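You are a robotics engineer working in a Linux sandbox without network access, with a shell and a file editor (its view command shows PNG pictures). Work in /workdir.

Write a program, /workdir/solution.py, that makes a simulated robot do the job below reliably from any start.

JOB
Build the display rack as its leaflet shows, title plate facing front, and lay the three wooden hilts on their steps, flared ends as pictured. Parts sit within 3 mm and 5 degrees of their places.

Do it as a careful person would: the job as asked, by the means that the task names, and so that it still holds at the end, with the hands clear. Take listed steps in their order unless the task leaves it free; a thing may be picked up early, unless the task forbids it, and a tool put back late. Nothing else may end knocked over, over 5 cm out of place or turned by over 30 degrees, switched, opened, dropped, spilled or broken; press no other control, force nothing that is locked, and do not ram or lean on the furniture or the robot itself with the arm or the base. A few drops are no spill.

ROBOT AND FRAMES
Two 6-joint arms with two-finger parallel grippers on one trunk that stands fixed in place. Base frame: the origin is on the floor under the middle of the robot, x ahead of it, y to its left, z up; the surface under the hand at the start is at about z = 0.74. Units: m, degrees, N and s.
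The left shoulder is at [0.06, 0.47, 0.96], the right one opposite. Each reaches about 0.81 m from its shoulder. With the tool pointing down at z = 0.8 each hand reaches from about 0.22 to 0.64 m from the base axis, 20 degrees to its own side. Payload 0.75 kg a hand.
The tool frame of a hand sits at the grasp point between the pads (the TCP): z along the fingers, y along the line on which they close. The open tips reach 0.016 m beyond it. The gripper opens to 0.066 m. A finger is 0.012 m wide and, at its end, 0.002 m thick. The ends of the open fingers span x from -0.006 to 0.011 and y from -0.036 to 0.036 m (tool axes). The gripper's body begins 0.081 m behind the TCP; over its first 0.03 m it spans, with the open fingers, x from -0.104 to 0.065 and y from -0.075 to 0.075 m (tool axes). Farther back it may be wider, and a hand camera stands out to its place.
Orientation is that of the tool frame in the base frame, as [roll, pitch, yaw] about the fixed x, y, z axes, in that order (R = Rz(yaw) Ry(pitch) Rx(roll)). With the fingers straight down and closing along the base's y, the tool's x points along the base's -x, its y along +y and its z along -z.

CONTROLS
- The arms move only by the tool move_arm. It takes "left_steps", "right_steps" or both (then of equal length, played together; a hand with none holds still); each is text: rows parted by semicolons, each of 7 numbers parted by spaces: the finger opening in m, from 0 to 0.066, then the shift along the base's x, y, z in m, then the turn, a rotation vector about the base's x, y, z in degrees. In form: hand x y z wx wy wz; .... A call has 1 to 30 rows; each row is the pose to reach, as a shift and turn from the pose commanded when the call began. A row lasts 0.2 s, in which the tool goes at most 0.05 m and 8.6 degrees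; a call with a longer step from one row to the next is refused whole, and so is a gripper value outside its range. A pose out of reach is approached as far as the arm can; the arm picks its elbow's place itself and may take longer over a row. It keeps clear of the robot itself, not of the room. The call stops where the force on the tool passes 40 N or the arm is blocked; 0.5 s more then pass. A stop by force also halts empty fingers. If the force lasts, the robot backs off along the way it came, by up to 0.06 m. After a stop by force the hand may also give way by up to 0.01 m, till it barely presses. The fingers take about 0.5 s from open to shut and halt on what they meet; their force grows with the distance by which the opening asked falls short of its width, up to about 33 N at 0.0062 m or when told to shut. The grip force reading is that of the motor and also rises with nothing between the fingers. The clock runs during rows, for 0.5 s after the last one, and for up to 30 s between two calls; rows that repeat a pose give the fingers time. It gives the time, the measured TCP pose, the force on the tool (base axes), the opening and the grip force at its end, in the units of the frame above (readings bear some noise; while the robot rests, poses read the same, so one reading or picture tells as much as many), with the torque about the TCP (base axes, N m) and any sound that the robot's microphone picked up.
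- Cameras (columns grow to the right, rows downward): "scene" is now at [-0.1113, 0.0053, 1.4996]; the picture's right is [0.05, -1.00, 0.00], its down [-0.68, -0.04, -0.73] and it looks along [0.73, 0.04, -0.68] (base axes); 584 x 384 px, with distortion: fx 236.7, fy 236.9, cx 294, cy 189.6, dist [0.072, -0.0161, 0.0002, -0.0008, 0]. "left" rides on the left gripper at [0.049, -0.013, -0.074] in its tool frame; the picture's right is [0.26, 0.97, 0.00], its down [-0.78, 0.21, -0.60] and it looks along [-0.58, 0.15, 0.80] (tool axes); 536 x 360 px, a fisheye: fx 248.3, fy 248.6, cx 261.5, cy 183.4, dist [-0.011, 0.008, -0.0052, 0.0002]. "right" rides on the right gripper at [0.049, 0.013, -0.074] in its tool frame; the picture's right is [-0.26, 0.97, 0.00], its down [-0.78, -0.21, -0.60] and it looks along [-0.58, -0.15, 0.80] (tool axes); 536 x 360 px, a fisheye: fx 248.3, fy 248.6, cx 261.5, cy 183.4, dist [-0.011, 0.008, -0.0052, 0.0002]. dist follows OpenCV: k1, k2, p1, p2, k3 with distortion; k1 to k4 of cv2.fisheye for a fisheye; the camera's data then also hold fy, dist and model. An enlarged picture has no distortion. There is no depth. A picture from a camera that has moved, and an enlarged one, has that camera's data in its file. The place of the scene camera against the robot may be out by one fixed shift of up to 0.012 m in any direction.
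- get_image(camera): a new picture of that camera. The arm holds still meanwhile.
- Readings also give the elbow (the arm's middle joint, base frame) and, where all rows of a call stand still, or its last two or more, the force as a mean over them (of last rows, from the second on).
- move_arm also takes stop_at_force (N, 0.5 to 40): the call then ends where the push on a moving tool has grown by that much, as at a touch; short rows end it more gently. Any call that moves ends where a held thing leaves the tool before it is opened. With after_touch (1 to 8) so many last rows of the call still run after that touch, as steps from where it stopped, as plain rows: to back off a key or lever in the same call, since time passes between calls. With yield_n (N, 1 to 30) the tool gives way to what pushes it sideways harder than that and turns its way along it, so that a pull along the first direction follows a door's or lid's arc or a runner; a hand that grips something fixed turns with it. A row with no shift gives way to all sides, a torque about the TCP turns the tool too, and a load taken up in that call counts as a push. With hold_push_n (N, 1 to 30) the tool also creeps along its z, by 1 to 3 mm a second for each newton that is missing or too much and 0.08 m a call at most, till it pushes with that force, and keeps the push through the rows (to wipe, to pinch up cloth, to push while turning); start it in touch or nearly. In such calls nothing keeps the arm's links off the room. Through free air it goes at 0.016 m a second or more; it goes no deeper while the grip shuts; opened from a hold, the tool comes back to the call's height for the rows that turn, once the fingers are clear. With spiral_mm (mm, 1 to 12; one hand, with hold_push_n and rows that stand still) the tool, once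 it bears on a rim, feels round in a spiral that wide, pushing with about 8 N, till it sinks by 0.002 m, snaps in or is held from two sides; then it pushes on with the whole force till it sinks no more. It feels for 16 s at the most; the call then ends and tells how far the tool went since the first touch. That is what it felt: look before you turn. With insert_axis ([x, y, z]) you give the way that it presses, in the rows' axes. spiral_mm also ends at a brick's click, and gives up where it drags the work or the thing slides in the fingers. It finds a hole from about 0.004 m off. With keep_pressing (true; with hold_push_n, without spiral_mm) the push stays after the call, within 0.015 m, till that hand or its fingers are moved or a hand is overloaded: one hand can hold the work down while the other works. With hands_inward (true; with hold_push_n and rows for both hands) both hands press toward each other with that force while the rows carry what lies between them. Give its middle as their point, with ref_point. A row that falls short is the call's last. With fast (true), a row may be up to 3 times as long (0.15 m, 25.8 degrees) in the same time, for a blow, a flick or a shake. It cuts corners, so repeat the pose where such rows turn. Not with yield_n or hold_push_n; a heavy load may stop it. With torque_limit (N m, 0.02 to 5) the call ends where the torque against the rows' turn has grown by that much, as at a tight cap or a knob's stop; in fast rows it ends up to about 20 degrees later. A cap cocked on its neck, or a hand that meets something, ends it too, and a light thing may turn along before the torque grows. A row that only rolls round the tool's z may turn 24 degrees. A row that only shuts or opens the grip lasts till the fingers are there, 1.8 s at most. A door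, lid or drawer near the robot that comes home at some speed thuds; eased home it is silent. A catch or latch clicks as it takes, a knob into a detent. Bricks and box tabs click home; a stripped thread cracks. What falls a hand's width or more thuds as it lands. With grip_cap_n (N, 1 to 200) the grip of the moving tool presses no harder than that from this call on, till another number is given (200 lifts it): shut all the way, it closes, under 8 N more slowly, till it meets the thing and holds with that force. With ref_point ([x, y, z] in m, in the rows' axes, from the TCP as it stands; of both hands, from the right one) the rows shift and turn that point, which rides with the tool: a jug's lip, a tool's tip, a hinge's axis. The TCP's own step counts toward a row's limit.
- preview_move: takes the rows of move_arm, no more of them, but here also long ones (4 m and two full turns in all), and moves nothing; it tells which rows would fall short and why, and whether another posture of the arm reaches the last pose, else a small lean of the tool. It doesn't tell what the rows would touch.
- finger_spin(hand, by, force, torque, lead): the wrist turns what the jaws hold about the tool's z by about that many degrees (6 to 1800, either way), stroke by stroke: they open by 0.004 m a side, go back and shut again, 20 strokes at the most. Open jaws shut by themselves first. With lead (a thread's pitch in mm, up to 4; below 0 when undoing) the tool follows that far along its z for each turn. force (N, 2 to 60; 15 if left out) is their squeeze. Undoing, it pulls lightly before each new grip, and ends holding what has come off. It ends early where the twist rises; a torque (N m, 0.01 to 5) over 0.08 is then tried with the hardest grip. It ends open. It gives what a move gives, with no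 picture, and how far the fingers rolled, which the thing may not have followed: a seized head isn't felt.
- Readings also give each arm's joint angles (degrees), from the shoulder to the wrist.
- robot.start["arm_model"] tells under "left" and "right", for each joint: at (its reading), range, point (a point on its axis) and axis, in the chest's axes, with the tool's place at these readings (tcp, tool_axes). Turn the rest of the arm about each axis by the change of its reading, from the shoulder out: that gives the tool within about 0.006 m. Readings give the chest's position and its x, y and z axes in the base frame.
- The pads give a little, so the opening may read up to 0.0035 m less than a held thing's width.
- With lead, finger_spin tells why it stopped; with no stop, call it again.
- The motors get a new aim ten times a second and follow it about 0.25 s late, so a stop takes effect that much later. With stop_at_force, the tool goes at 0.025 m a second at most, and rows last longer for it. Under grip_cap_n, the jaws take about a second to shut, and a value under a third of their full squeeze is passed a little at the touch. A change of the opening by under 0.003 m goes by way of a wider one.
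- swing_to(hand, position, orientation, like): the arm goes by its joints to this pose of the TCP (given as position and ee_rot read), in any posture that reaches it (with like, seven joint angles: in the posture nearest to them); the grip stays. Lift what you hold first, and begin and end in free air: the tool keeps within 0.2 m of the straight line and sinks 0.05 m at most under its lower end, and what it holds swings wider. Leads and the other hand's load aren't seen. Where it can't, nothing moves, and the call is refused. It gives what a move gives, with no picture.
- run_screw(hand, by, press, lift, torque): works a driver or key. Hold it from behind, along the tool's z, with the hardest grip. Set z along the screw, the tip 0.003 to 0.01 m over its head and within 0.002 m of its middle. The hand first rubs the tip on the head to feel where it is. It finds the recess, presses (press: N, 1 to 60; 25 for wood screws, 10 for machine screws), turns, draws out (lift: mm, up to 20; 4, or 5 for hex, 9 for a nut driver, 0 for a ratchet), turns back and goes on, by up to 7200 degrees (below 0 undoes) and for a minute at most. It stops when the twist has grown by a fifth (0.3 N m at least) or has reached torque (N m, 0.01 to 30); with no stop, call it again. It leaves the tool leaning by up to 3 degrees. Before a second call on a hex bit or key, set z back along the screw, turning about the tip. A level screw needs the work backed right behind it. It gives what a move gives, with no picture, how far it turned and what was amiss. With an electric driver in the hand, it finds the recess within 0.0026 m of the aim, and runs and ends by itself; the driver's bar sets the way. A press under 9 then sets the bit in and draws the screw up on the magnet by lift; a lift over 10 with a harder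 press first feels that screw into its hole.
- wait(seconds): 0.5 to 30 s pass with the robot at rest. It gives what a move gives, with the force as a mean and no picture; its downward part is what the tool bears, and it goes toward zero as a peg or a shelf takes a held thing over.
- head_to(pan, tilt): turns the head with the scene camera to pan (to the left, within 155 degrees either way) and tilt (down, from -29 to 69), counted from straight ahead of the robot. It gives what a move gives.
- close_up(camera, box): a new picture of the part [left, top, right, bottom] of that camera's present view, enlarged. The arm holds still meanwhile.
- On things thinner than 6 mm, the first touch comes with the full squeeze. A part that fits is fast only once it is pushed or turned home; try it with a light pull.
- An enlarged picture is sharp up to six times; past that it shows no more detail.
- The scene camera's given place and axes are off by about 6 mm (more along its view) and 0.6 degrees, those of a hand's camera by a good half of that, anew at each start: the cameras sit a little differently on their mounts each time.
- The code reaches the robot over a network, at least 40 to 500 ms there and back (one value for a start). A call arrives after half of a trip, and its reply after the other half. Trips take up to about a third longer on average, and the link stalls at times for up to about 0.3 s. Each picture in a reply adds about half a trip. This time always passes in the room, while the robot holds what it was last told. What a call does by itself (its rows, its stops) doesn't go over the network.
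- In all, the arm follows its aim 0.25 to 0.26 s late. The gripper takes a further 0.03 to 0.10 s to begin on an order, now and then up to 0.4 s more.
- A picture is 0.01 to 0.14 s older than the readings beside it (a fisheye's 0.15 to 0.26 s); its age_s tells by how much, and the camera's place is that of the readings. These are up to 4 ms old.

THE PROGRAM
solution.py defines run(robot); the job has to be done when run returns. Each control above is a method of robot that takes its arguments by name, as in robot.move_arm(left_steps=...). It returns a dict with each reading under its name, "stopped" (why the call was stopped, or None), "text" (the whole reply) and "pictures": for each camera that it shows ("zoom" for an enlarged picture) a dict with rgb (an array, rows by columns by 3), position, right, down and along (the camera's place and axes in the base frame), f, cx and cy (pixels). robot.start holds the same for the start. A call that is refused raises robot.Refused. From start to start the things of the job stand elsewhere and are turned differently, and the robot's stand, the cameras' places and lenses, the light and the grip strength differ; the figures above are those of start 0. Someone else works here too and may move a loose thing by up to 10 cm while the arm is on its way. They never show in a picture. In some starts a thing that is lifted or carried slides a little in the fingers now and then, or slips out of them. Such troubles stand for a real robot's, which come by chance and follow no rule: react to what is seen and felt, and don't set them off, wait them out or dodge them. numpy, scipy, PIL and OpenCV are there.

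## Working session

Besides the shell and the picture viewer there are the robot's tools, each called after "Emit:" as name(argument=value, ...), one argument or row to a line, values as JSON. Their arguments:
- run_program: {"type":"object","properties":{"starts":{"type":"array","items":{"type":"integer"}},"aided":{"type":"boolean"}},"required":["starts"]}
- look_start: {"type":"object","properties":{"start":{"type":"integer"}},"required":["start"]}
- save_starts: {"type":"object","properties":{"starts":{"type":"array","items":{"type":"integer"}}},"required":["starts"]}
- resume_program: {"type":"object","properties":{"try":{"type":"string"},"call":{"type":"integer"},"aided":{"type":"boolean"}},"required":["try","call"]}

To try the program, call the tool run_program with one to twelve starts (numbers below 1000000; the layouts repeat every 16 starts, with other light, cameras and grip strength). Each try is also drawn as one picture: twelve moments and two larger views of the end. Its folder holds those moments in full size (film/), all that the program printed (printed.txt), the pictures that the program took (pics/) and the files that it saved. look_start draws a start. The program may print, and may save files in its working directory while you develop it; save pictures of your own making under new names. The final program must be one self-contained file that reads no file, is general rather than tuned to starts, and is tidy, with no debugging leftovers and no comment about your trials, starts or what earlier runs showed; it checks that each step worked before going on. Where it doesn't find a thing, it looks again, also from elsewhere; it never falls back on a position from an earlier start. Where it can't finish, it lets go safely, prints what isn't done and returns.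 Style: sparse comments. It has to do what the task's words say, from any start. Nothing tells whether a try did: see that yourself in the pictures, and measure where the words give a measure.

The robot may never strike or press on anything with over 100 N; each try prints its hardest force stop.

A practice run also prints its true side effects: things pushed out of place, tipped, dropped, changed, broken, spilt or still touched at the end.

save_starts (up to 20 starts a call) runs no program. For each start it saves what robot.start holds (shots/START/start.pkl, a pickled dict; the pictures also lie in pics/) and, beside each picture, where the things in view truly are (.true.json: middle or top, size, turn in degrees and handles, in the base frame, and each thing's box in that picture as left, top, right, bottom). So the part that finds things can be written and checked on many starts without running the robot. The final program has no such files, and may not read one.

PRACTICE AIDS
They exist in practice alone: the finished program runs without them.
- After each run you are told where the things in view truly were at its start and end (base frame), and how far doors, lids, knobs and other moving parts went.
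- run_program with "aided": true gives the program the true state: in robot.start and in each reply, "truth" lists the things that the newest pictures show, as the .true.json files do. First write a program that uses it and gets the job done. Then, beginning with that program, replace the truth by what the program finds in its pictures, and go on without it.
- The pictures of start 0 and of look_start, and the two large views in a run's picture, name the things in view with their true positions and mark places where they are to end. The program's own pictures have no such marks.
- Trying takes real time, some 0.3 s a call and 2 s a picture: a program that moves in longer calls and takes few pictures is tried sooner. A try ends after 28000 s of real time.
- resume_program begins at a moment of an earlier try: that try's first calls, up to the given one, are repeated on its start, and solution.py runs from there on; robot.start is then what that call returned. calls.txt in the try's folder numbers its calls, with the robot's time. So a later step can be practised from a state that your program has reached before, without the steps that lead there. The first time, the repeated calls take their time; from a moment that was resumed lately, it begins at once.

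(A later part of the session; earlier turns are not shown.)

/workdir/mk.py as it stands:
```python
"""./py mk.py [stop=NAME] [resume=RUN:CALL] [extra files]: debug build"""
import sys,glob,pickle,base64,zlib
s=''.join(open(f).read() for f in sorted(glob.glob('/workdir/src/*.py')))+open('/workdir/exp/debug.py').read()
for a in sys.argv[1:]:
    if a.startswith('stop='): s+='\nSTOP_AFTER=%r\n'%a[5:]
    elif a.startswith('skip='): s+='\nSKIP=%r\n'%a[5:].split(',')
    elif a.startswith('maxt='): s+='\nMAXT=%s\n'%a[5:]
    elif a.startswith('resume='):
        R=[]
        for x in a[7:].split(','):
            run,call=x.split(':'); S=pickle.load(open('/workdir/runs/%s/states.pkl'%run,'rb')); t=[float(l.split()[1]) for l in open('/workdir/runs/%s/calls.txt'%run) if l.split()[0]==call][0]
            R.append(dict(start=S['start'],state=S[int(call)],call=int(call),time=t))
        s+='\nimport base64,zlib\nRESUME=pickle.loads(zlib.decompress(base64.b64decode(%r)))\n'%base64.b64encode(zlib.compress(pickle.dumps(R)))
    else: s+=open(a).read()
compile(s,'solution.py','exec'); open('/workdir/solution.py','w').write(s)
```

```bash
cd /workdir && cat src/h_plan.py
```

```text
# ---------------------------------------------------------------- the leaflet's steps

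class Goal:
    """A seat on a host. The nose, a point of the part, goes in first and so many mm deep."""

    way, firm, leaves, uprights = -EZ, True, True, ()
    probes, give, skew, catch, lead_in, play = ([0.2, -2, -4.5],), 2.8, 1.5, 1.5 * MM, 15, spread(0.3, 0.25)

    def __init__(self, name, kind, host, seat, depth, nose=(0, 0, 0)):
        self.name, self.kind, self.host, self.seat = name, kind, host, seat
        self.depth, self.nose, self.part = depth, np.array(nose) * MM, None

    @property
    def world(self):
        return self.host.part.world @ self.seat

    @property
    def hosts(self):
        return [self.host.part] + [u.part for u in self.host.uprights]

    @property
    def focus(self):
        return apply(self.before(0), self.nose)

    def stage(self, parts):
        return self

    def bars(self, T):
        """Whether a tool that ends up there would have had to pass through something."""
        return False

    def book(self, part):
        self.part, part.placed, part.play = part, True, self.play
        part.attach(self.host.part)

    def reopen(self):
        part, self.part = self.part, None
        part.placed = False
        part.attach(None)
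        return part

    def before(self, mm, aside=0.0):
        """The part's pose with its nose that far short of the hole."""
        return shifted(self.world, aside - self.way * (self.depth + mm) * MM)

    def across(self, degrees):
        return rot(self.way, degrees) @ unit(np.cross(self.way, np.cross(EX, self.way)))

    def error(self, T):
        """How far the nose is short of its seat and how far aside, in mm."""
        d = (apply(T, self.nose) - apply(self.world, self.nose)) / MM
        return -d @ self.way, d - self.way * (d @ self.way)

    def name_sides(self, part):
        """Of the poses that look the same, gives the part the one nearest to the seat."""
        part.T = part.T @ min(self.kind.turns, key=lambda S: gap(part.world @ S, self.world)[1])

    def engaged(self, part):
        T = min((part.world @ S for S in self.kind.turns), key=lambda T: gap(T, self.world)[1])
        short, aside = self.error(T)
        return -4 < short < self.depth - 3 and np.linalg.norm(aside) < 3 and gap(T, self.world)[1] < 12

    def met(self, part, slack):
        distance = np.linalg.norm(part.centre - apply(self.world, self.kind.centre))
        return distance < (2.3 + slack) * MM and between(part.world[:3, 2], self.world[:3, 2]) < 4


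class Cradle(Goal):
    """A hilt's place in two saddles, which leave it free only along its length."""

    def met(self, part, slack):
        return super().met(part, slack) and abs(self.error(part.world)[1][1]) < 1.6 + slack


class Window(Goal):
    """The rail, balanced in the right window. The push rocks the upright, so it binds less if it dips."""

    firm, give, catch, tolerance, dip = False, 1.9, 1.8 * MM, 2, 2
    y, face, probes = -68, -SLOT_Y - 9.5, ([0.2, -2, -4], [-6.5], [-9], [-12])

    def __init__(self, kind, base, uprights):
        super().__init__("rail", kind, base, at(0, self.y, 0, 90), self.y + 116 - self.face, (116, 0, 0))
        self.uprights = uprights

    @property
    def hosts(self):
        return [u.part for u in self.uprights]

    @property
    def windows(self):
        return [apply(host.world, np.array([WINDOW_X, 0, WINDOW_Z]) * MM) for host in self.hosts]

    @property
    def way(self):
        a, b = self.windows
        return rot(EX, -self.dip) @ unit(b - a)

    @property
    def world(self):
        a, way = self.windows[0], self.way
        middle = np.mean([apply(host.world, WINDOW_X * MM * EX) for host in self.hosts], axis=0)
        return pose(a + way * (middle - a)[1], align(EY, way)) @ self.seat

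    def bars(self, T):
        return apply(T, TIP * MM)[1] > self.windows[0][1] - 22 * MM

    def ends(self, part):
        return sorted(apply(part.world, np.outer(SIDES, self.nose)), key=lambda p: p[1])

    def threads(self, part, window, slack):
        """Whether the rail's nose is past the rim of this window."""
        a, b = self.ends(part)
        return a[1] < window[1] < b[1] + 6.5 * MM and np.linalg.norm(np.cross(window - a, unit(b - a))) < slack

    def engaged(self, part):
        return self.threads(part, self.windows[0], 12 * MM)

    def met(self, part, slack):
        return False


class Bridge(Window):
    """The rail with its nose in the left window. On the way there it swivels in the right one."""

    leaves, lead_in, tolerance, dip = False, 10, 3.5, 0
    y, face, probes = -46.5, SLOT_Y - 9.5, Window.probes[:3]

    def before(self, mm, aside=0.0):
        T, pivot = super().before(mm), self.windows[0]
        reach = apply(T, self.nose) - pivot
        return pose(pivot, align(reach, reach + aside)) @ pose(-pivot) @ T


class Tie(Bridge):
    """The rail, centred in both windows."""

    y, play = 0, spread([1.5, 0.3, 0.3], 0.25)

    def stage(self, parts):
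        if not self.engaged(parts[0]) or parts[0].centre[1] < -0.085:
            return Window(self.kind, self.host, self.uprights)
        if not self.threads(parts[0], self.windows[1], 3.5 * MM):
            return Bridge(self.kind, self.host, self.uprights)
        return self

    def short(self, part):
        return (self.world[:3, 3] - part.centre) @ self.way

    def met(self, part, slack):
        return self.stage([part]) is self and abs(self.short(part)) < (0.7 + slack) * MM

    def book(self, part):
        self.name_sides(part)
        super().book(part)


def leaflet(kinds, plinth):
    upright, rail, peg, saddle, plate, *hilts = kinds
    names = {-1: "right", 1: "left"}
    base = Goal("plinth", None, None, None, 0)
    base.part = plinth
    uprights = [Goal(names[j] + " upright", upright, base, at(UPRIGHT_X, j * SLOT_Y, PLINTH_TOP), 15, (0, 0, -15))
                for j in SIDES]
    for goal in uprights:
        goal.play = spread(0.3, [1.2, 0.2, 0.2])
    tie = Tie(rail, base, uprights)
    pegs = [Goal(names[j] + " peg", peg, tie, at(j * RAIL_HOLE, 0, 6.8 - 20.2), 20.2) for j in SIDES]
    saddles = [Goal("%s saddle of step %d" % (names[j], 3 - k), saddle, host, at(x, 0, z), 10.3, (0, 0, -10.3))
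               for j, host in zip(SIDES, uprights) for k, (x, z) in enumerate(STEPS[::-1])]
    title = Goal("title plate", plate, base, at(PLATE_X, 0, PLINTH_TOP - PLATE_DEPTH), PLATE_DEPTH)
    laid = [Cradle(kind.name, kind, base, at(HILT_X + x, 0, PLINTH_TOP + z + HILT_REST) @ pose(R=rot(EX, 90)), 9)
            for kind, (x, z) in zip(hilts, STEPS)]
    return uprights + [tie] + pegs + saddles + [title] + laid


# ---------------------------------------------------------------- choosing arms and grasps

HANDOVER, NEVER = 2.5, np.inf
BACK_OFF = 45.0


def tight(obstacles, placed, error=3):
    room = obstacles.clearance(placed, 10 * MM, -0.6 * MM) / MM
    return (error / (room + 1)) ** 2 if room > -0.6 else NEVER


def strain(arm, T):
    """The cost of a posture: a stretched arm and a straight wrist are hard to steer."""
    q = arm.solve(T, margin=0.02)
    if q is None:
        return NEVER
    limits = np.minimum(q - arm.chain.low, arm.chain.high - q)
    return (0.5 / max(q[2] - 0.2, 0.05)) ** 2 + (0.3 / max(q[4], 0.05)) ** 2 + 3 * np.exp(-limits.min() / 0.08)


def cheapest(options, exact, bound=NEVER, most=40):
    """Of pairs of a lower bound and an item, the one whose exact cost is least."""
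    best = (bound, None)
    for low, item in sorted(options, key=lambda o: o[0])[:most]:
        if low >= best[0]:
            break
        cost, result = exact(low, item, best[0])
        if cost < best[0]:
            best = (cost, result)
    return best if best[1] is not None else (NEVER, None)


class Planner:
    """Finds the way of a part to one goal: a first grasp, then as many hand-overs as it takes."""

    def __init__(self, bench, arms, goal):
        self.bench, self.arms, self.goal, self.kind = bench, arms, goal, goal.kind
        self.held = [p for p in bench.loose(goal.kind) if p.parent is not None]
        self.scene = bench.obstacles(self.held + [p for p in bench.loose(goal.kind) if goal.engaged(p)])
        self.known = {}

    def remembered(self, key, work):
            self.known[key] = work()

    def crowding(self, arm, obstacles, T, grasp):
        q = arm.solve(T, margin=0.02)
        cost = tight(obstacles, arm.hand(T, grasp.opening - 4) + arm.limbs(q))
        return cost + (0.3 * tight(obstacles, arm.hand(backed(T, 20), grasp.opening)) if cost < NEVER else 0)

    def placing(self, arm, grasp, turns=None):
        """The cost of setting the part in with this grasp, and which of its like turns to use."""
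        goal, seat, high = self.goal, self.goal.world, self.goal.before(16)
        options = []
        for S in turns or self.kind.turns:
            T = seat @ S @ grasp.T
            eye = T @ arm.mount
            sight = apply(inv(eye), apply(seat, goal.nose))
            in_view = (np.abs(sight[:2]) < sight[2] * np.array([1.1, 0.65])).all()
            cost = strain(arm, T) if in_view and not goal.bars(T) else NEVER
            if cost < NEVER:
                cost = max(cost, strain(arm, high @ S @ grasp.T)) + 0.1 * strain(arm, backed(T, 30))
                cost += 1.5 * (1 - abs(eye[:3, :3] @ unit(sight) @ goal.way)) ** 2 + (np.linalg.norm(sight) / 0.16) ** 2
                options.append((grasp.cost + cost + 3 * max(eye[2, 2] + 0.3, 0), S))

        def exact(low, S, _):
            cost = self.crowding(arm, self.scene, seat @ S @ grasp.T, grasp)
            if cost < NEVER:
                cost = max([cost] + [tight(self.scene, arm.hand(X @ S @ grasp.T, grasp.width)) for X in (seat, high)])
            return low + cost, S

        return cheapest([o for o in options if o[0] < NEVER], exact, most=12)

    def onward(self, arm, grasp, passes, bound=NEVER):
        """The cost from here on, and either the turn for the goal or the hand-over that comes next."""
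        direct = self.remembered((arm, grasp), lambda: self.placing(arm, grasp))
        if passes == 0 or min(direct[0], bound) < HANDOVER + 1:
            return direct
        taker, mine = self.arms[-arm.side], grasp.T
        options = []
        for other in self.kind.grasps:
            rest = self.onward(taker, other, 0)[0] if passes == 1 else HANDOVER + 1 + other.cost
            for S in self.kind.turns[::1 + len(self.kind.turns) // 12] if rest < NEVER else ():
                T = S @ other.T
                apart = np.linalg.norm(apply(T, TIP * MM) - apply(mine, TIP * MM))
                opposed = between(T[:3, 2], mine[:3, 2])
                if apart > 9 * MM and (opposed > 55 or apart > 0.1):
                    cost = HANDOVER + rest + ((opposed - 105) / 90) ** 2 + sum(p.repeats(T) for p in self.held)
                    options.append((cost, (other, S, rest)))
        holding = Obstacles(solids_of(arm.hand(mine, grasp.width)))
        leaving = Obstacles(holding.solids + solids_of(grasp.open_fingers(0, 12, 25)))

        def exact(low, item, best):
            other, S, rest = item
            turned = other.turned(S)
            cost = low + tight(leaving, taker.hand(turned.T, other.width), 6.5)
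            if cost < best:
                cost += tight(holding, turned.open_fingers(0, 12), 4)
            if cost < best and passes > 1:
                cost += self.remembered((taker, other, 1), lambda: self.onward(taker, other, 1))[0] - rest
            if cost >= best:
                return NEVER, None
            more, X = self.meeting(arm, grasp, taker, turned)
            return cost + more, (X, turned)

        handed = cheapest(options, exact, min(direct[0], bound), most=250 if passes == 1 else 60)
        return min(direct, handed, key=lambda plan: plan[0])

    def meeting(self, giver, grasp, taker, other):
        """Where in the air the part can change hands."""
        a, b = grasp.T, other.T
        across = unit(apply(a, [0, 0, -0.2]) - apply(b, [0, 0, -0.2])) * giver.side
        middle = (a[:3, 3] + b[:3, 3]) / 2
        front = apply(giver.base, [0.37, 0, 0])
        place = np.array([min(front[0], -0.02), front[1], 0.13 + self.kind.radius * 0.6])
        options, hands = [], ((giver, a), (taker, b))
        for roll, yaw in itertools.product(range(0, 360, 20), (-25, 0, 25)):
            R = rot(EZ, yaw) @ rot(EY, roll) @ align(across, EY)
            X = pose(place - R @ middle, R)
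            eyes = (X @ a @ giver.mount)[2, 2], (X @ b @ taker.mount)[2, 2]
            if max(eyes) < 0.3:
                cost = strain(giver, X @ a)
                cost += strain(taker, X @ b) if cost < NEVER else 0
                if cost < NEVER and all(strain(arm, backed(X @ T, BACK_OFF)) < NEVER for arm, T in hands):
                    options.append((0.5 * cost + sum(max(e + 0.5, 0) for e in eyes), X))

        def exact(low, X, _):
            bodies = [arm.hand(X @ T, 40) + arm.limbs(arm.solve(X @ T, margin=0.02)) for arm, T in hands]
            clear = self.scene.clearance(bodies[0] + bodies[1] + [(X, self.kind.shape)], 25 * MM, 20 * MM) > 20 * MM
            clear = clear and Obstacles(solids_of(bodies[0][2:])).clearance(bodies[1][3:], 25 * MM, 20 * MM) > 20 * MM
            return (low if clear else NEVER), X

        return cheapest(options, exact, most=8)

    def fetch(self, parts):
        """The arm, the part and the grasp to begin with, or None."""
        options = []
        for part in parts:
            engaged, around = self.goal.engaged(part), self.bench.obstacles([part])
            if engaged:
                self.goal.name_sides(part)
            awkward = 3.0 * (len(parts) > 1 and part.world[2, 2] < 0.9) + 20 * engaged
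            for arm, grasp in itertools.product(self.arms.values(), self.kind.grasps):
                picks = []
                for S in self.kind.turns:
                    T = part.world @ S @ grasp.T
                    cost = strain(arm, T) if T[2, 2] < 0.1 else NEVER
                    if cost < NEVER:
                        cost += 0.2 * strain(arm, backed(T, BACK_OFF)) + 3 * max((T @ arm.mount)[2, 2] + 0.3, 0)
                        cost += 0.2 * strain(arm, self.goal.world @ S @ grasp.T if engaged else shifted(T, 0.04 * EZ))
                        picks.append((0.6 * cost + part.repeats(S @ grasp.T), S))

                def exact(low, S, _):
                    return low + self.crowding(arm, around, part.world @ S @ grasp.T, grasp), S

                for cost, S in [cheapest([p], exact) for p in picks] if engaged else [cheapest(picks, exact, most=8)]:
                    if cost < NEVER:
                        options.append((cost - awkward, arm, part, grasp, S, engaged))

        best = (NEVER, None)
        for passes in range(3):
            def total(_, option, bound):
                cost, arm, _, grasp, S, engaged = option
                rest = self.placing(arm, grasp, [S]) if engaged else self.onward(arm, grasp, passes, bound - cost)
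                return cost + rest[0], option

            bounded = [(o[0] + (HANDOVER + 1 + 0.5 * o[3].cost / max(passes, 1)) * passes, o) for o in options]
            best = min(best, cheapest(bounded, total, best[0], most=(2000, 25, 6)[passes]), key=lambda plan: plan[0])
        last_resort = min((o for o in options if not o[5]), key=lambda o: o[0] + o[3].cost, default=None)
        if not (best[1] or last_resort):
            return None
        _, arm, part, grasp, S, _ = best[1] or last_resort
        return arm, part, grasp.turned(S)

    def prod(self, end, way, travel):
        """An arm, the turn of its tool and the corner of its shut fingertips with which to push this point along."""
        corners, options = np.array([(x, y, TIP[2]) for x in (7.9, -1.8) for y in (-1.8, 1.8)]) * MM, []
        angles = (35, 50, 65), (-30, 0, 30), range(0, 360, 30)
        for arm, tilt, swing, roll in itertools.product(self.arms.values(), *angles):
            R = align(EZ, rot(EZ, swing) @ rot(np.cross(way, EZ), tilt) @ -EZ) @ rot(EZ, roll)
            tip = max(corners, key=lambda p: R @ p @ way)
            poses = [pose(end + way * s - R @ tip, R) for s in (-0.02, travel)]
            cost = max(strain(arm, T) for T in poses) + 3 * max((poses[0] @ arm.mount)[2, 2] + 0.5, 0)
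            options.append((cost + (swing / 60) ** 2 + max(arm.side * way[1], 0), (arm, R, tip, poses)))

        def exact(low, option, _):
            arm, R, tip, poses = option
            return low + sum(self.crowding(arm, self.scene, T, Grasp(T, -8)) for T in poses), (arm, R, tip)

        found = cheapest([o for o in options if o[0] < NEVER], exact)[1]
        if found is None:
            raise Trouble("no hand gets at the end of the %s" % self.kind.name)
        return found
```

```bash
cd /workdir && cat src/e_arm.py src/f_kinds.py
```

```text
# ---------------------------------------------------------------- one arm, calibrated by what its camera sees

FRICTION = np.radians([0.29, 0.28, 0.44, 0.12, 0.08, 0.22])
LOAD_FRICTION = np.radians([0, 0.073, 0, 0, 0, 0])
SAG = np.radians([0, 0.17, 0.2, 1.5, 0.8, 0])
WANDER, EMPTY = spread(0.6, 0.12), 0.9
DOWN = np.diag([-1.0, 1, -1])
FOREARM_SHAPE = Shape().block((-45, 45), (-35, 35), (-20, 310))
UPPER_ARM_SHAPE = Shape().block((-35, 85), (-40, 40), (0, 330))
HAND_POINTS = np.vstack([PALM_SHAPES[1].points, PALM_SHAPES[-1].points, FINGER_SHAPES[1].points + 0.02 * EY,
                         FINGER_SHAPES[-1].points - 0.02 * EY, [(0.04 * i, 0.04 * j, -HAND) for i, j in CORNERS]])


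class Trouble(Exception):
    pass


class Arm:
    """Poses are in the kit's frame. The error state holds base, joint, local and mount offsets."""

    def __init__(self, robot, side, arms):
        self.robot, self.side, self.name, self.arms = robot, side, "left" if side > 0 else "right", arms
        arms[side] = self
        start = robot.start
        self.chain = Chain(start["arm_model"][self.name], start["chest position"])
        self.base, self.mount = np.eye(4), nominal_mount(side)
        self.told = [offset(self.mount, inv(read_pose(start, self.name)) @ camera_pose(start["pictures"][self.name]))]
        self.mount_quality = 0.4
        self.error = np.zeros(24)
        self.doubt = np.diag(np.r_[spread(9, 0.7), np.radians(np.full(6, 1.6)), WANDER, spread(0.5, 0.3)] ** 2)
        self.camera = Frame()
        self.tool = Frame(inv(self.mount), self.camera, PALM_SHAPES[side])
        self.fingers = [Frame(None, self.tool, FINGER_SHAPES[s], grow=0.8 * MM) for s in SIDES]
        self.held, self.q, self.opening, self.astray = None, None, WIDEST, True
        self.bias, self.way = np.zeros(6), np.zeros(6)
        self.rest = self.solve(pose([0.2, 0.62 * side, 1.08], DOWN))
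        self.read(start)
        self.whole = View(start["pictures"][self.name], self.camera)
        self.calibrate(self.whole)
        self.anchor()

    # -- model

    def calibrate(self, view):
        """Finds the camera's place on the hand from the empty fingers."""
        fingers = [Frame(f.T, self.tool, f.shape) for f in self.fingers]
        self.tool.T = inv(nominal_mount(self.side))
        self.tool.expect(carried(spread(3, 0.4), self.tool.T))
        quality = Fit([view], fingers, fingers, [self.tool]).search().refine().quality()[0]
        if quality > self.mount_quality:
            self.mount, self.mount_quality = inv(self.tool.T), quality
        self.tool.T = inv(nudge(self.mount, self.error[18:]))
        self.place(self.q)

    def camera_at(self, q, error=None):
        e = self.error if error is None else error
        pivot = pose(self.chain.shoulder)
        base = self.base @ nudge(pivot, e[:6]) @ inv(pivot)
        return nudge(nudge(base @ self.chain.fk(q + e[6:12]), e[12:18]) @ self.mount, e[18:])

    def tool_at(self, q):
        return self.camera_at(q) @ self.tool.T

    def tool_for(self, X):
        """The tool's pose that puts the held part at X."""
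        return X @ inv(self.held.T) @ self.tool.T

    def solve(self, T, margin=0.05):
        """Joint readings that put the tool there, with the wrist well off its singular posture."""
        e, pivot = self.error, pose(self.chain.shoulder)
        base = self.base @ nudge(pivot, e[:6]) @ inv(pivot)
        for q in self.chain.solutions(inv(base) @ T @ inv(nudge(np.eye(4), e[12:18])), margin):
            if q[4] > 0.1 + 2 * margin and q[2] > 0.3 + 2 * margin:
                return q - e[6:12] if self.room(q - e[6:12]) > 0.4 * margin else None
        return None

    def room(self, q):
        """How much nearer to its own trunk the robot would let the hand come."""
        x, y, z = apply(self.chain.fk(q), HAND_POINTS).T / MM
        r = np.hypot(x - 60, np.abs(y) - 470)
        beside, above = np.array([x - 171, x - 140, r - 101, r - 29]), z - np.array([[816], [875], [872], [991]])
        return (np.maximum(beside, above).min() - 26) * MM

    def overlook(self, point):
        """Turns the rest pose so that the camera sees this point between the fingers."""
        place = apply(self.base, [0.21, 0.6 * self.side, 1.17])
        along = unit(point - place)
        right = unit(np.cross(EZ, along))
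        q = self.solve(pose(place, rot(right, 12) @ np.c_[right, np.cross(along, right), along]) @ self.tool.T)
        self.rest = self.rest if q is None else q

    @property
    def resting(self):
        return np.abs(self.q - self.rest).max() < 0.1

    def sensitivity(self):
        T = self.camera_at(self.q)
        return np.array([offset(T, self.camera_at(self.q, self.error + d)) for d in np.eye(24) * 1e-5]).T / 1e-5

    def place(self, q):
        if self.q is not None:
            keep = np.ones(24)
            keep[12:18] = np.exp(-np.linalg.norm(q - self.q) / 0.5)
            self.error, self.doubt = self.error * keep, self.doubt * np.outer(keep, keep)
            self.doubt[12:18, 12:18] += np.diag((1 - keep[12:18] ** 2) * WANDER ** 2)
        self.q, self.camera.T = q, self.camera_at(q)

    def predict(self):
        self.J = self.sensitivity()
        self.expected = self.J @ self.doubt @ self.J.T + np.diag(spread(0.15, 0.04) ** 2)
        return self.camera.expect(self.expected, self.camera_at(self.q))

    def learn(self):
        gain = self.doubt @ self.J.T @ np.linalg.inv(self.expected)
        self.error = self.error + gain @ offset(self.camera.mean, self.camera.T)
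        self.doubt = self.doubt - gain @ (self.expected - self.camera.cov) @ gain.T
        self.tool.T = inv(nudge(self.mount, self.error[18:]))

    def hand(self, T, opening):
        return fingers_at(T, opening) + [(T, self.tool.shape)]

    def limbs(self, q):
        upper = self.base[:3, :3] @ rz(self.chain.way * q[0]) @ ry(q[1])
        shoulder = apply(self.base, self.chain.shoulder)
        return [(pose(shoulder + upper @ UPPER_ARM, upper @ ry(q[2])), FOREARM_SHAPE),
                (pose(shoulder, upper), UPPER_ARM_SHAPE)]

    def body(self, q, opening=None):
        T = self.tool_at(q)
        load = [(T @ inv(self.tool.world) @ self.held.world, self.held.shape)] if self.held else []
        return self.hand(T, self.width if opening is None else opening) + load + self.limbs(q)

    # -- controls

    def read(self, reply):
        self.width = reply[self.name + "_grip_width"] / MM
        for s, finger in zip(SIDES, self.fingers):
            finger.T = at(0, s * self.width / 2, 0)
        self.place(self.chain.from_reading(reply[self.name + "_joint angles"], read_pose(reply, self.name)))

    def picture(self, focus=None):
        """A new view, enlarged round the focus if there is one. Its data tell where the joints have come to rest."""
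        if focus is None:
            picture = self.robot.get_image(camera=self.name)["pictures"][self.name]
        else:
            picture = self.robot.close_up(camera=self.name, box=self.whole.box(focus))["pictures"]["zoom"]
        read, nominal = self.chain.fk(self.q), nominal_mount(self.side)
        self.told.append(offset(nominal, inv(read) @ camera_pose(picture)))
        T = camera_pose(picture) @ inv(nudge(nominal, np.median(self.told, axis=0)))
        self.place(self.q + np.linalg.lstsq(self.chain.jacobian(self.q), offset(read, T), rcond=1e-3)[0])
        return View(picture, self.camera)

    def call(self, control, **arguments):
        try:
            reply = control(**arguments)
        except self.robot.Refused as refusal:
            self.astray = True
            raise Trouble("the %s arm refuses: %s" % (self.name, refusal))
        for arm in self.arms.values():
            arm.read(reply)
        return reply

    def anchor(self):
        """Makes the commanded pose a known one, where the arm is."""
        self.way = np.zeros(6)
        for lift in (0, 0.005, 0.015, 0.03):
            q = self.q + self.lead(self.q, self.way) - [0, lift, 0, 0, 0, 0]
            self.aim = np.clip(q, self.chain.low + 0.002, self.chain.high - 0.002)
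            T = self.chain.fk(self.aim)
            turn = Rotation.from_matrix(T[:3, :3]).as_euler("xyz", degrees=True)
            with contextlib.suppress(Trouble):
                self.call(self.robot.swing_to, hand=self.name, position=T[:3, 3].tolist(), orientation=turn.tolist(),
                          like=np.degrees(np.insert(self.aim, 2, 0)).tolist())
                self.astray = False
                return
        self.aim = self.q

    def send(self, aims, opening=None, **options):
        """Plays commanded joint angles as rows."""
        self.opening = self.opening if opening is None else opening
        for k in range(0, len(aims), 30):
            start, rows, batch = self.chain.fk(self.aim), [], aims[k:k + 30]
            for T in map(self.chain.fk, batch):
                row = np.r_[self.opening * MM, T[:3, 3] - start[:3, 3], np.degrees(logr(T[:3, :3] @ start[:3, :3].T))]
                rows.append(" ".join("%.6f" % v for v in row))
            reply = self.call(self.robot.move_arm, **{self.name + "_steps": ";".join(rows)}, **options)
            self.aim = batch[-1]
            if reply["stopped"] or "out of reach" in reply["text"]:
                self.anchor()
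                raise Trouble("the %s arm was stopped: %s" % (self.name, reply["stopped"] or "out of reach"))
            if self.held and self.width < EMPTY:
                raise Trouble("the %s slipped out" % self.held.name)

    def play(self, q):
        """The middle and the half width of the band in which a command leaves the joints standing."""
        T, axes, points = self.chain.links(q)
        weights = [(2, 7.8, blend(pose(points[1]), pose(points[2]), 0.75)[:3, 3]),
                   (3, 7.2, 0.38 * points[2] + 0.62 * points[3]), (6, 7.4, points[3] + 0.095 * T[:3, 2])]
        load = sum(w * (np.arange(6) < n) * np.cross(axes, p - points)[:, 2] for n, w, p in weights)
        return self.bias + SAG * load, FRICTION + LOAD_FRICTION * np.abs(load)

    def lead(self, q, way):
        """How far the command must lie from joints that last went that way."""
        middle, band = self.play(q)
        return middle + way * band

    def take_stock(self, since, learn=0.0):
        """Notes where in their play the joints stand."""
        middle, band = self.play(self.q)
        pull = self.aim - self.q - middle
        driven = np.trunc(self.way) * (self.q - since) > np.radians(0.1)
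        self.bias = np.clip(self.bias + learn * driven * (pull - self.way * band), -0.012, 0.012)
        self.way = np.where(driven, self.way, np.clip(pull / band, -1, 1))

    def follow(self, path, speed=1.0, rest=0, touching=False, **options):
        """Goes through joint readings, leading each joint by its friction and sag."""
        if self.astray:
            self.anchor()
        path = np.vstack([self.q, path])
        fine = np.vstack([np.linspace(a, b, 2 + int(np.abs(b - a).max() / 0.03))[1:] for a, b in zip(path, path[1:])])
        fine = np.vstack([self.q, fine])
        poses = [self.chain.fk(q) for q in fine]
        cost = [max(d / 0.036, a / 6.5) + 1e-6 for d, a in map(gap, poses, poses[1:])]
        cost = np.r_[0, np.cumsum(cost)] / speed
        s = np.linspace(0, 1, 2 + int(1.25 * cost[-1]))[1:]
        s = cost[-1] * (s - 0.4 * np.sin(2 * np.pi * s) / (2 * np.pi))
        farthest, since, aims = self.q, self.q, []
        for q in np.array([np.interp(s, cost, column) for column in fine.T]).T:
            farthest = np.where(np.trunc(self.way) * (q - farthest) > 0, q, farthest)
            turns = np.abs(q - farthest) > np.radians(0.04)
            self.way = np.where(turns, np.sign(q - farthest), self.way)
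            since, farthest = np.where(turns, farthest, since), np.where(turns, q, farthest)
            aims.append(q + self.lead(q, self.way))
        self.send(self.shorten(aims) + aims[-1:] * rest, **options)
        self.take_stock(since, 0 if touching else 0.3)

    def shorten(self, aims):
        rows = [self.aim]
        for aim in aims:
            d, a = gap(self.chain.fk(rows[-1]), self.chain.fk(aim))
            rows.extend(np.linspace(rows[-1], aim, 2 + int(max(d / 0.046, a / 8)))[1:])
        return rows[1:]

    def line(self, T, start=None):
        """Joint readings along a straight way of the tool, or None."""
        A = self.tool_at(self.q) if start is None else start
        d, a = gap(A, T)
        shares = np.linspace(0, 1, 2 + int(max(d / 0.012, a / 5)))[1:]
        path = [self.solve(blend(A, T, s), margin=0.0) for s in shares]
        if any(q is None for q in path) or np.abs(np.diff(path, axis=0)).max(initial=0) > 0.7:
            return None
        return path

    def glide(self, T, speed=0.4, **options):
        path = self.line(T)
        if path is None or np.abs(path[0] - self.q).max() > 0.7:
            raise Trouble("the %s arm can't get there in a straight line" % self.name)
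        self.follow(path, speed, **options)

    def motion(self, q, point):
        """How a point that rides with the tool shifts and turns by the joints."""
        T, axes, points = self.chain.links(q + self.error[6:12])
        R = self.base[:3, :3]
        local = apply(inv(self.tool_at(q)), point)
        return np.vstack([R @ np.cross(axes, apply(T, local) - points).T, R @ axes.T])

    def inch(self, point, targets, way):
        """Takes a point that rides with the tool through places nearby and returns where it is due.

        The command only shifts, since any turn of it makes the tool waver, and the joints' play is allowed for.
        """
        rng, aims, T = np.random.default_rng(0), [], self.chain.fk(self.aim)
        motion, band = self.motion(self.q, point)[:3], self.play(self.q)[1]
        rates = np.linalg.inv(self.chain.jacobian(self.aim))[:, :3] @ T[:3, :3].T
        for target in targets:
            plain = best = (target - point) @ self.base[:3, :3]
            for width in (1.5, 0.6, 0.2, 0.05):
                shifts = np.vstack([best, rng.normal(best, width * MM, (300, 3))])
                pull = self.way * band + shifts @ rates.T
                due = point + (pull - np.clip(pull, -band, band)) @ motion.T
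                miss = (due - target) @ (np.eye(3) - 0.7 * np.outer(way, way))
                k = np.argmin((miss ** 2).sum(1) + 0.01 * ((shifts - plain) ** 2).sum(1))
                best = shifts[k]
            T, point, self.way = shifted(T, best), due[k], np.clip(pull[k] / band, -1, 1)
            aims.append(min(self.chain.solutions(T, -0.05), key=lambda q: np.abs(q - self.aim).sum()))
        since = self.q
        self.send(aims)
        self.take_stock(since)
        return point

    def stir(self, point, due, way, moves):
        """Goes through small moves round the place where a blocked point is due, and back to the last command.

        The joints give alike, so the command leads each by its share of the load. Else the point would drift aside.
        """
        load, depth = way @ self.motion(self.q, point)[:3], way @ (due - point)
        T, push = shifted(self.tool_at(self.q), due - point - depth * way), depth * load / (load @ load)
        sense, last, aims = self.way, self.q, []
        for q in (self.solve(move @ T, margin=0.0) for move in moves):
            if q is not None:
                sense = np.where(np.abs(q - last) > np.radians(0.02), np.sign(q - last), sense)
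                aims, last = aims + [q + push + self.lead(q, sense)] * 2, q
        self.send(aims + [self.aim])

    def grip(self, opening):
        self.send([self.aim] * 2, opening)

    def relax(self):
        """Takes the push off what the tool bears on."""
        self.way = np.zeros(6)
        self.send(self.shorten([self.q + self.lead(self.q, self.way)]))

    def route(self, goal, obstacles, opening=None, margin=22 * MM):
        """Waypoints to the goal that keep clear: straight out of tight places, and over the top if need be."""
        def clearance(q):
            return obstacles.clearance(self.body(q, opening), min(self.room(q) + 4 * MM, 80 * MM), -6 * MM)

        def free(a, b):
            sweep, s = max(np.abs(b - a) @ [0.7, 0.7, 0.5, 0.25, 0.25, 0.12], 1e-6), 0.0
            while s < 1:
                room = clearance(a + s * (b - a))
                if room < need:
                    return False
                s += (room - need + 15 * MM) / sweep
            return True

        def exits(q):
            T, near = self.tool_at(q), clearance(q)
            inward = unit((apply(self.base, self.chain.shoulder) - T[:3, 3]) * [1, 1, 0])
            found = [([q], near)]
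            for length, way in itertools.product((0.04, 0.09, 0.16, 0.24), (EZ, -T[:3, 2], unit(EZ + inward))):
                path = self.line(shifted(T, length * way), T)
                if path is not None and np.abs(path[-1] - q).max() < 1.2:
                    rooms = [clearance(p) for p in path[::2] + path[-1:]]
                    if min(rooms) > min(near, margin) - 2.5 * MM:
                        found.append(([q] + path, rooms[-1]))
            return found

        starts, ends = exits(self.q), exits(goal)
        rng = np.random.default_rng(0)
        for need in (margin, margin / 2, margin / 5):
            pairs = list(itertools.product(*([path for path, room in ways if room > need] for ways in (starts, ends))))
            for a, b in sorted(pairs, key=lambda p: len(p[0]) + len(p[1]))[:40]:
                if free(a[-1], b[-1]):
                    return a[1:] + b[::-1]
            for _ in range(60 if pairs else 0):
                a, b = pairs[rng.integers(len(pairs))]
                via = (a[-1] + b[-1]) / 2 + rng.normal([0, -0.5, 0, 0, 0, 0], 0.35)
                via = np.clip(via, np.maximum(self.chain.low + 0.1, [-9, -9, 0.5, -9, 0.3, -9]), self.chain.high - 0.1)
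                if clearance(via) > need and free(a[-1], via) and free(via, b[-1]):
                    return a[1:] + [via] + b[::-1]
        raise Trouble("the %s arm finds no clear way" % self.name)


# ---------------------------------------------------------------- sorts of parts

class Grasp:
    """The tool's pose in a part's frame."""

    def __init__(self, T, width, cost=0.0):
        self.T, self.width, self.cost = T, width, cost
        self.opening = min(width + 14, WIDEST)

    def turned(self, S):
        return Grasp(S @ self.T, self.width, self.cost)

    def open_fingers(self, *distances):
        return [finger for mm in distances for finger in fingers_at(backed(self.T, mm), self.opening)]


def backed(T, mm):
    return T @ at(0, 0, -mm)


class Kind:
    """How a part looks, how it can lie and where it can be pinched.

    colour: brightness range, redness and greenness, as logarithms against the mat.
    turns: the rotations that leave it the same. downs: directions that can point down at rest.
    pinches: point, closing axis, width, how far the tips pass the point, and cost.
    blind: an axis along which it is hard to make out.
    """

    def __init__(self, name, count, shape, colour, turns, downs, pinches, homes=(), blind=(0, 0, 0)):
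        self.name, self.count, self.shape, self.colour = name, count, shape, colour
        self.downs, self.pinches, self.homes, self.blind = downs, pinches, homes, blind
        self.turns = [pose(R=R) for R in turns]
        self.centre = (shape.points.min(0) + shape.points.max(0)) / 2
        self.radius = np.linalg.norm(shape.points - self.centre, axis=1).max()
        self.pitch = np.clip(self.radius / 25, 1.4 * MM, 3 * MM)
        self.last_seen = np.array([0, 0.35, 0])

    def grasps(self):
        found, own, turns = [], Obstacles(self.shape.solids), np.array(self.turns)
        for (point, axis, width, depth, cost), flip, k in itertools.product(self.pinches, SIDES, range(24)):
            z = rot(axis, 15 * k) @ np.roll(axis, 1)
            R = np.c_[np.cross(flip * axis, z), flip * axis, z]
            T = pose(np.array(point) * MM, R) @ at(-TIP[0], 0, depth - TIP[2])
            sight = unit(self.centre - apply(T, nominal_mount(0)[:3, 3]))
            grasp = Grasp(T, width, cost + 6 * max(abs(sight @ self.blind) - 0.6, 0))
            hand = fingers_at(T, width + 2) + grasp.open_fingers(12) + [(T, PALM_SHAPES[1])]
            twins = turns @ T
            if not any(np.abs(twins - g.T).max((1, 2)).min() < 1e-4 for g in found) and own.clearance(hand, MM, 0) > 0:
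                found.append(grasp)
        return found

    def resting(self, R):
        return pose(-(R @ self.centre) * [1, 1, 0] - EZ * (self.shape.points @ R[2]).min(), R)

    def rests(self, downs):
        """Poses on the plane z = 0, turned in steps that the edge search can bridge."""
        poses = []
        for down in map(unit, downs):
            period = 360 / sum(np.allclose(S[:3, :3] @ down, down) for S in self.turns)
            count = int(np.ceil(np.radians(period) * self.radius / (3.2 * self.pitch))) if period > 20 else 1
            R = align(down, -EZ) if down[2] < 0.99 else rot(EX, 180)
            poses += [self.resting(rot(EZ, period * k / count) @ R) for k in range(count)]
        return poses

    def leanings(self):
        """More directions that may point down where the part leans on something."""
        if self.radius > 0.05:
            return [unit(d) + 0.17 * e for d in self.downs for e in (EX, -EX, EZ, -EZ) if abs(unit(d) @ e) < 0.5]
        z, turn = 1 - (np.arange(70) + 0.5) / 35, np.arange(70) * 2.39996
        found = list(map(unit, self.downs))
        for d in np.c_[np.sqrt(1 - z * z) * np.cos(turn), np.sqrt(1 - z * z) * np.sin(turn), z]:
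            if min(between(S[:3, :3] @ d, other) for other in found for S in self.turns) > 15:
                found.append(d)
        return found[len(self.downs):]

    def likeness(self, rgb, mat):
        """From 0 to 1: how like this part's colour each pixel is."""
        r, g, b = np.moveaxis(np.log((rgb + 6) / (np.float32(mat) + 6)), -1, 0)
        low, high, red, green = self.colour
        light = (r + g + b) / 3
        off = ((light - np.clip(light, low, high)) / 0.2) ** 2 + ((r - b - red) / 0.26) ** 2
        return np.exp(-0.5 * (off + ((g - (r + b) / 2 - green) / 0.14) ** 2) ** 2)


def sorts():
    def about(axis, count):
        return [rot(axis, 360 * k / count) for k in range(count)]

    def hilt(colour, look, x):
        return Kind(colour + " hilt", 1, hilt_shape(), look, about(EZ, 24), [(1, 0, -0.02)],
                    [((0, 0, -3), EY, 33, 9, 0)], [at(x, -310, 22) @ pose(R=rot(EX, 90 * s)) for s in SIDES])

    black = (-2.5, -0.75, -0.42, -0.04)
    upright = Kind("upright", 2, upright_shape(), (-0.25, 0.7, -0.04, 0.02), about(EZ, 1), [-EZ, EY, -EY],
                   [((8, 0, 38), EY, 19, 4, 0), ((-15, 0, 25), EY, 19, 4, 0.8), ((42, 0, 70), EY, 19, 4, 1.2),
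                    ((-50, 0, 15), EY, 19, 4, 3.0), ((55, 0, 20), EY, 19, 4, 2.0),
                    ((50, 0, 72), EX, 50, 4, 3.0), ((-52, 0, 15), EZ, 30, 4, 3.0)],
                   [at(57.5, y, 16) for y in (215, 285)])
    flips = about(EZ, 2) + [rot(EX, 180), rot(EY, 180)]
    rail = Kind("rail", 1, rail_shape(), (-0.4, 0.4, 0.33, 0.02), flips, [-EZ, EY],
                [((s, 0, 0), axis, width, 3, cost + (s / 90) ** 2) for s in (0, 28, 42, 60, 78, 104)
                 for axis, width, cost in ((EY, 24, 0), (EZ, 13.6, 0.5))], [at(112.5, -305, 16.8, 90)])
    peg = Kind("peg", 2, peg_shape(), black, about(EZ, 24), [-EZ, (1, 0, 0.09), EZ],
               [((0, 0, 53), EY, 14.8, 4, 0), ((0, 0, 36.5), EY, 11.3, 4, 0), ((0, 0, 22.5), EY, 20.8, 4, 1.5),
                ((0, 0, 10), EY, 7.2, 3, 0.8)])
    saddle = Kind("saddle", 6, saddle_shape(), black, about(EZ, 2), [-EZ, EY, EZ, EX, (0.684, 0, -0.73)],
                  [((0, 0, 4), EY, 16, 2, 0), ((14, 0, 7), EY, 16, 3, 0.4), ((0, 0, 10), EX, 42, 3, 0.4),
                   ((0, 0, -6), EY, 9, 2, 1.0)] + [((18, 3.5 * j, 10), EZ, 20.2, 2, 1.5) for j in SIDES], blind=EX)
    plate = Kind("title plate", 1, plate_shape(), (-0.8, 0.7, 0.5, 0.2), about(EZ, 1), [EX, -EX],
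                 [((0, 0, 20), EX, 2.9, 3, 0), ((0, 27, 19), EX, 2.9, 3, 1.0), ((0, -27, 19), EX, 2.9, 3, 1.0),
                  ((0, 20, 15), EZ, 30, 0.7, 1.0), ((0, -20, 15), EZ, 30, 0.7, 1.0)], [at(-152.5, 0, 0.5)])
    return [upright, rail, peg, saddle, plate, hilt("cream", (0.15, 0.9, -0.12, 0.0), -47.5),
            hilt("red", (-0.8, 0.1, 0.6, -0.32), 27.5), hilt("brown", (-0.9, -0.25, 0.02, -0.09), -122.5)]
```

```bash
cd /workdir && ./py mk.py maxt=3 && ls runs | tail -5
```

```text
026_start0
027_start43
027_start47
027_start53
027_start60
```

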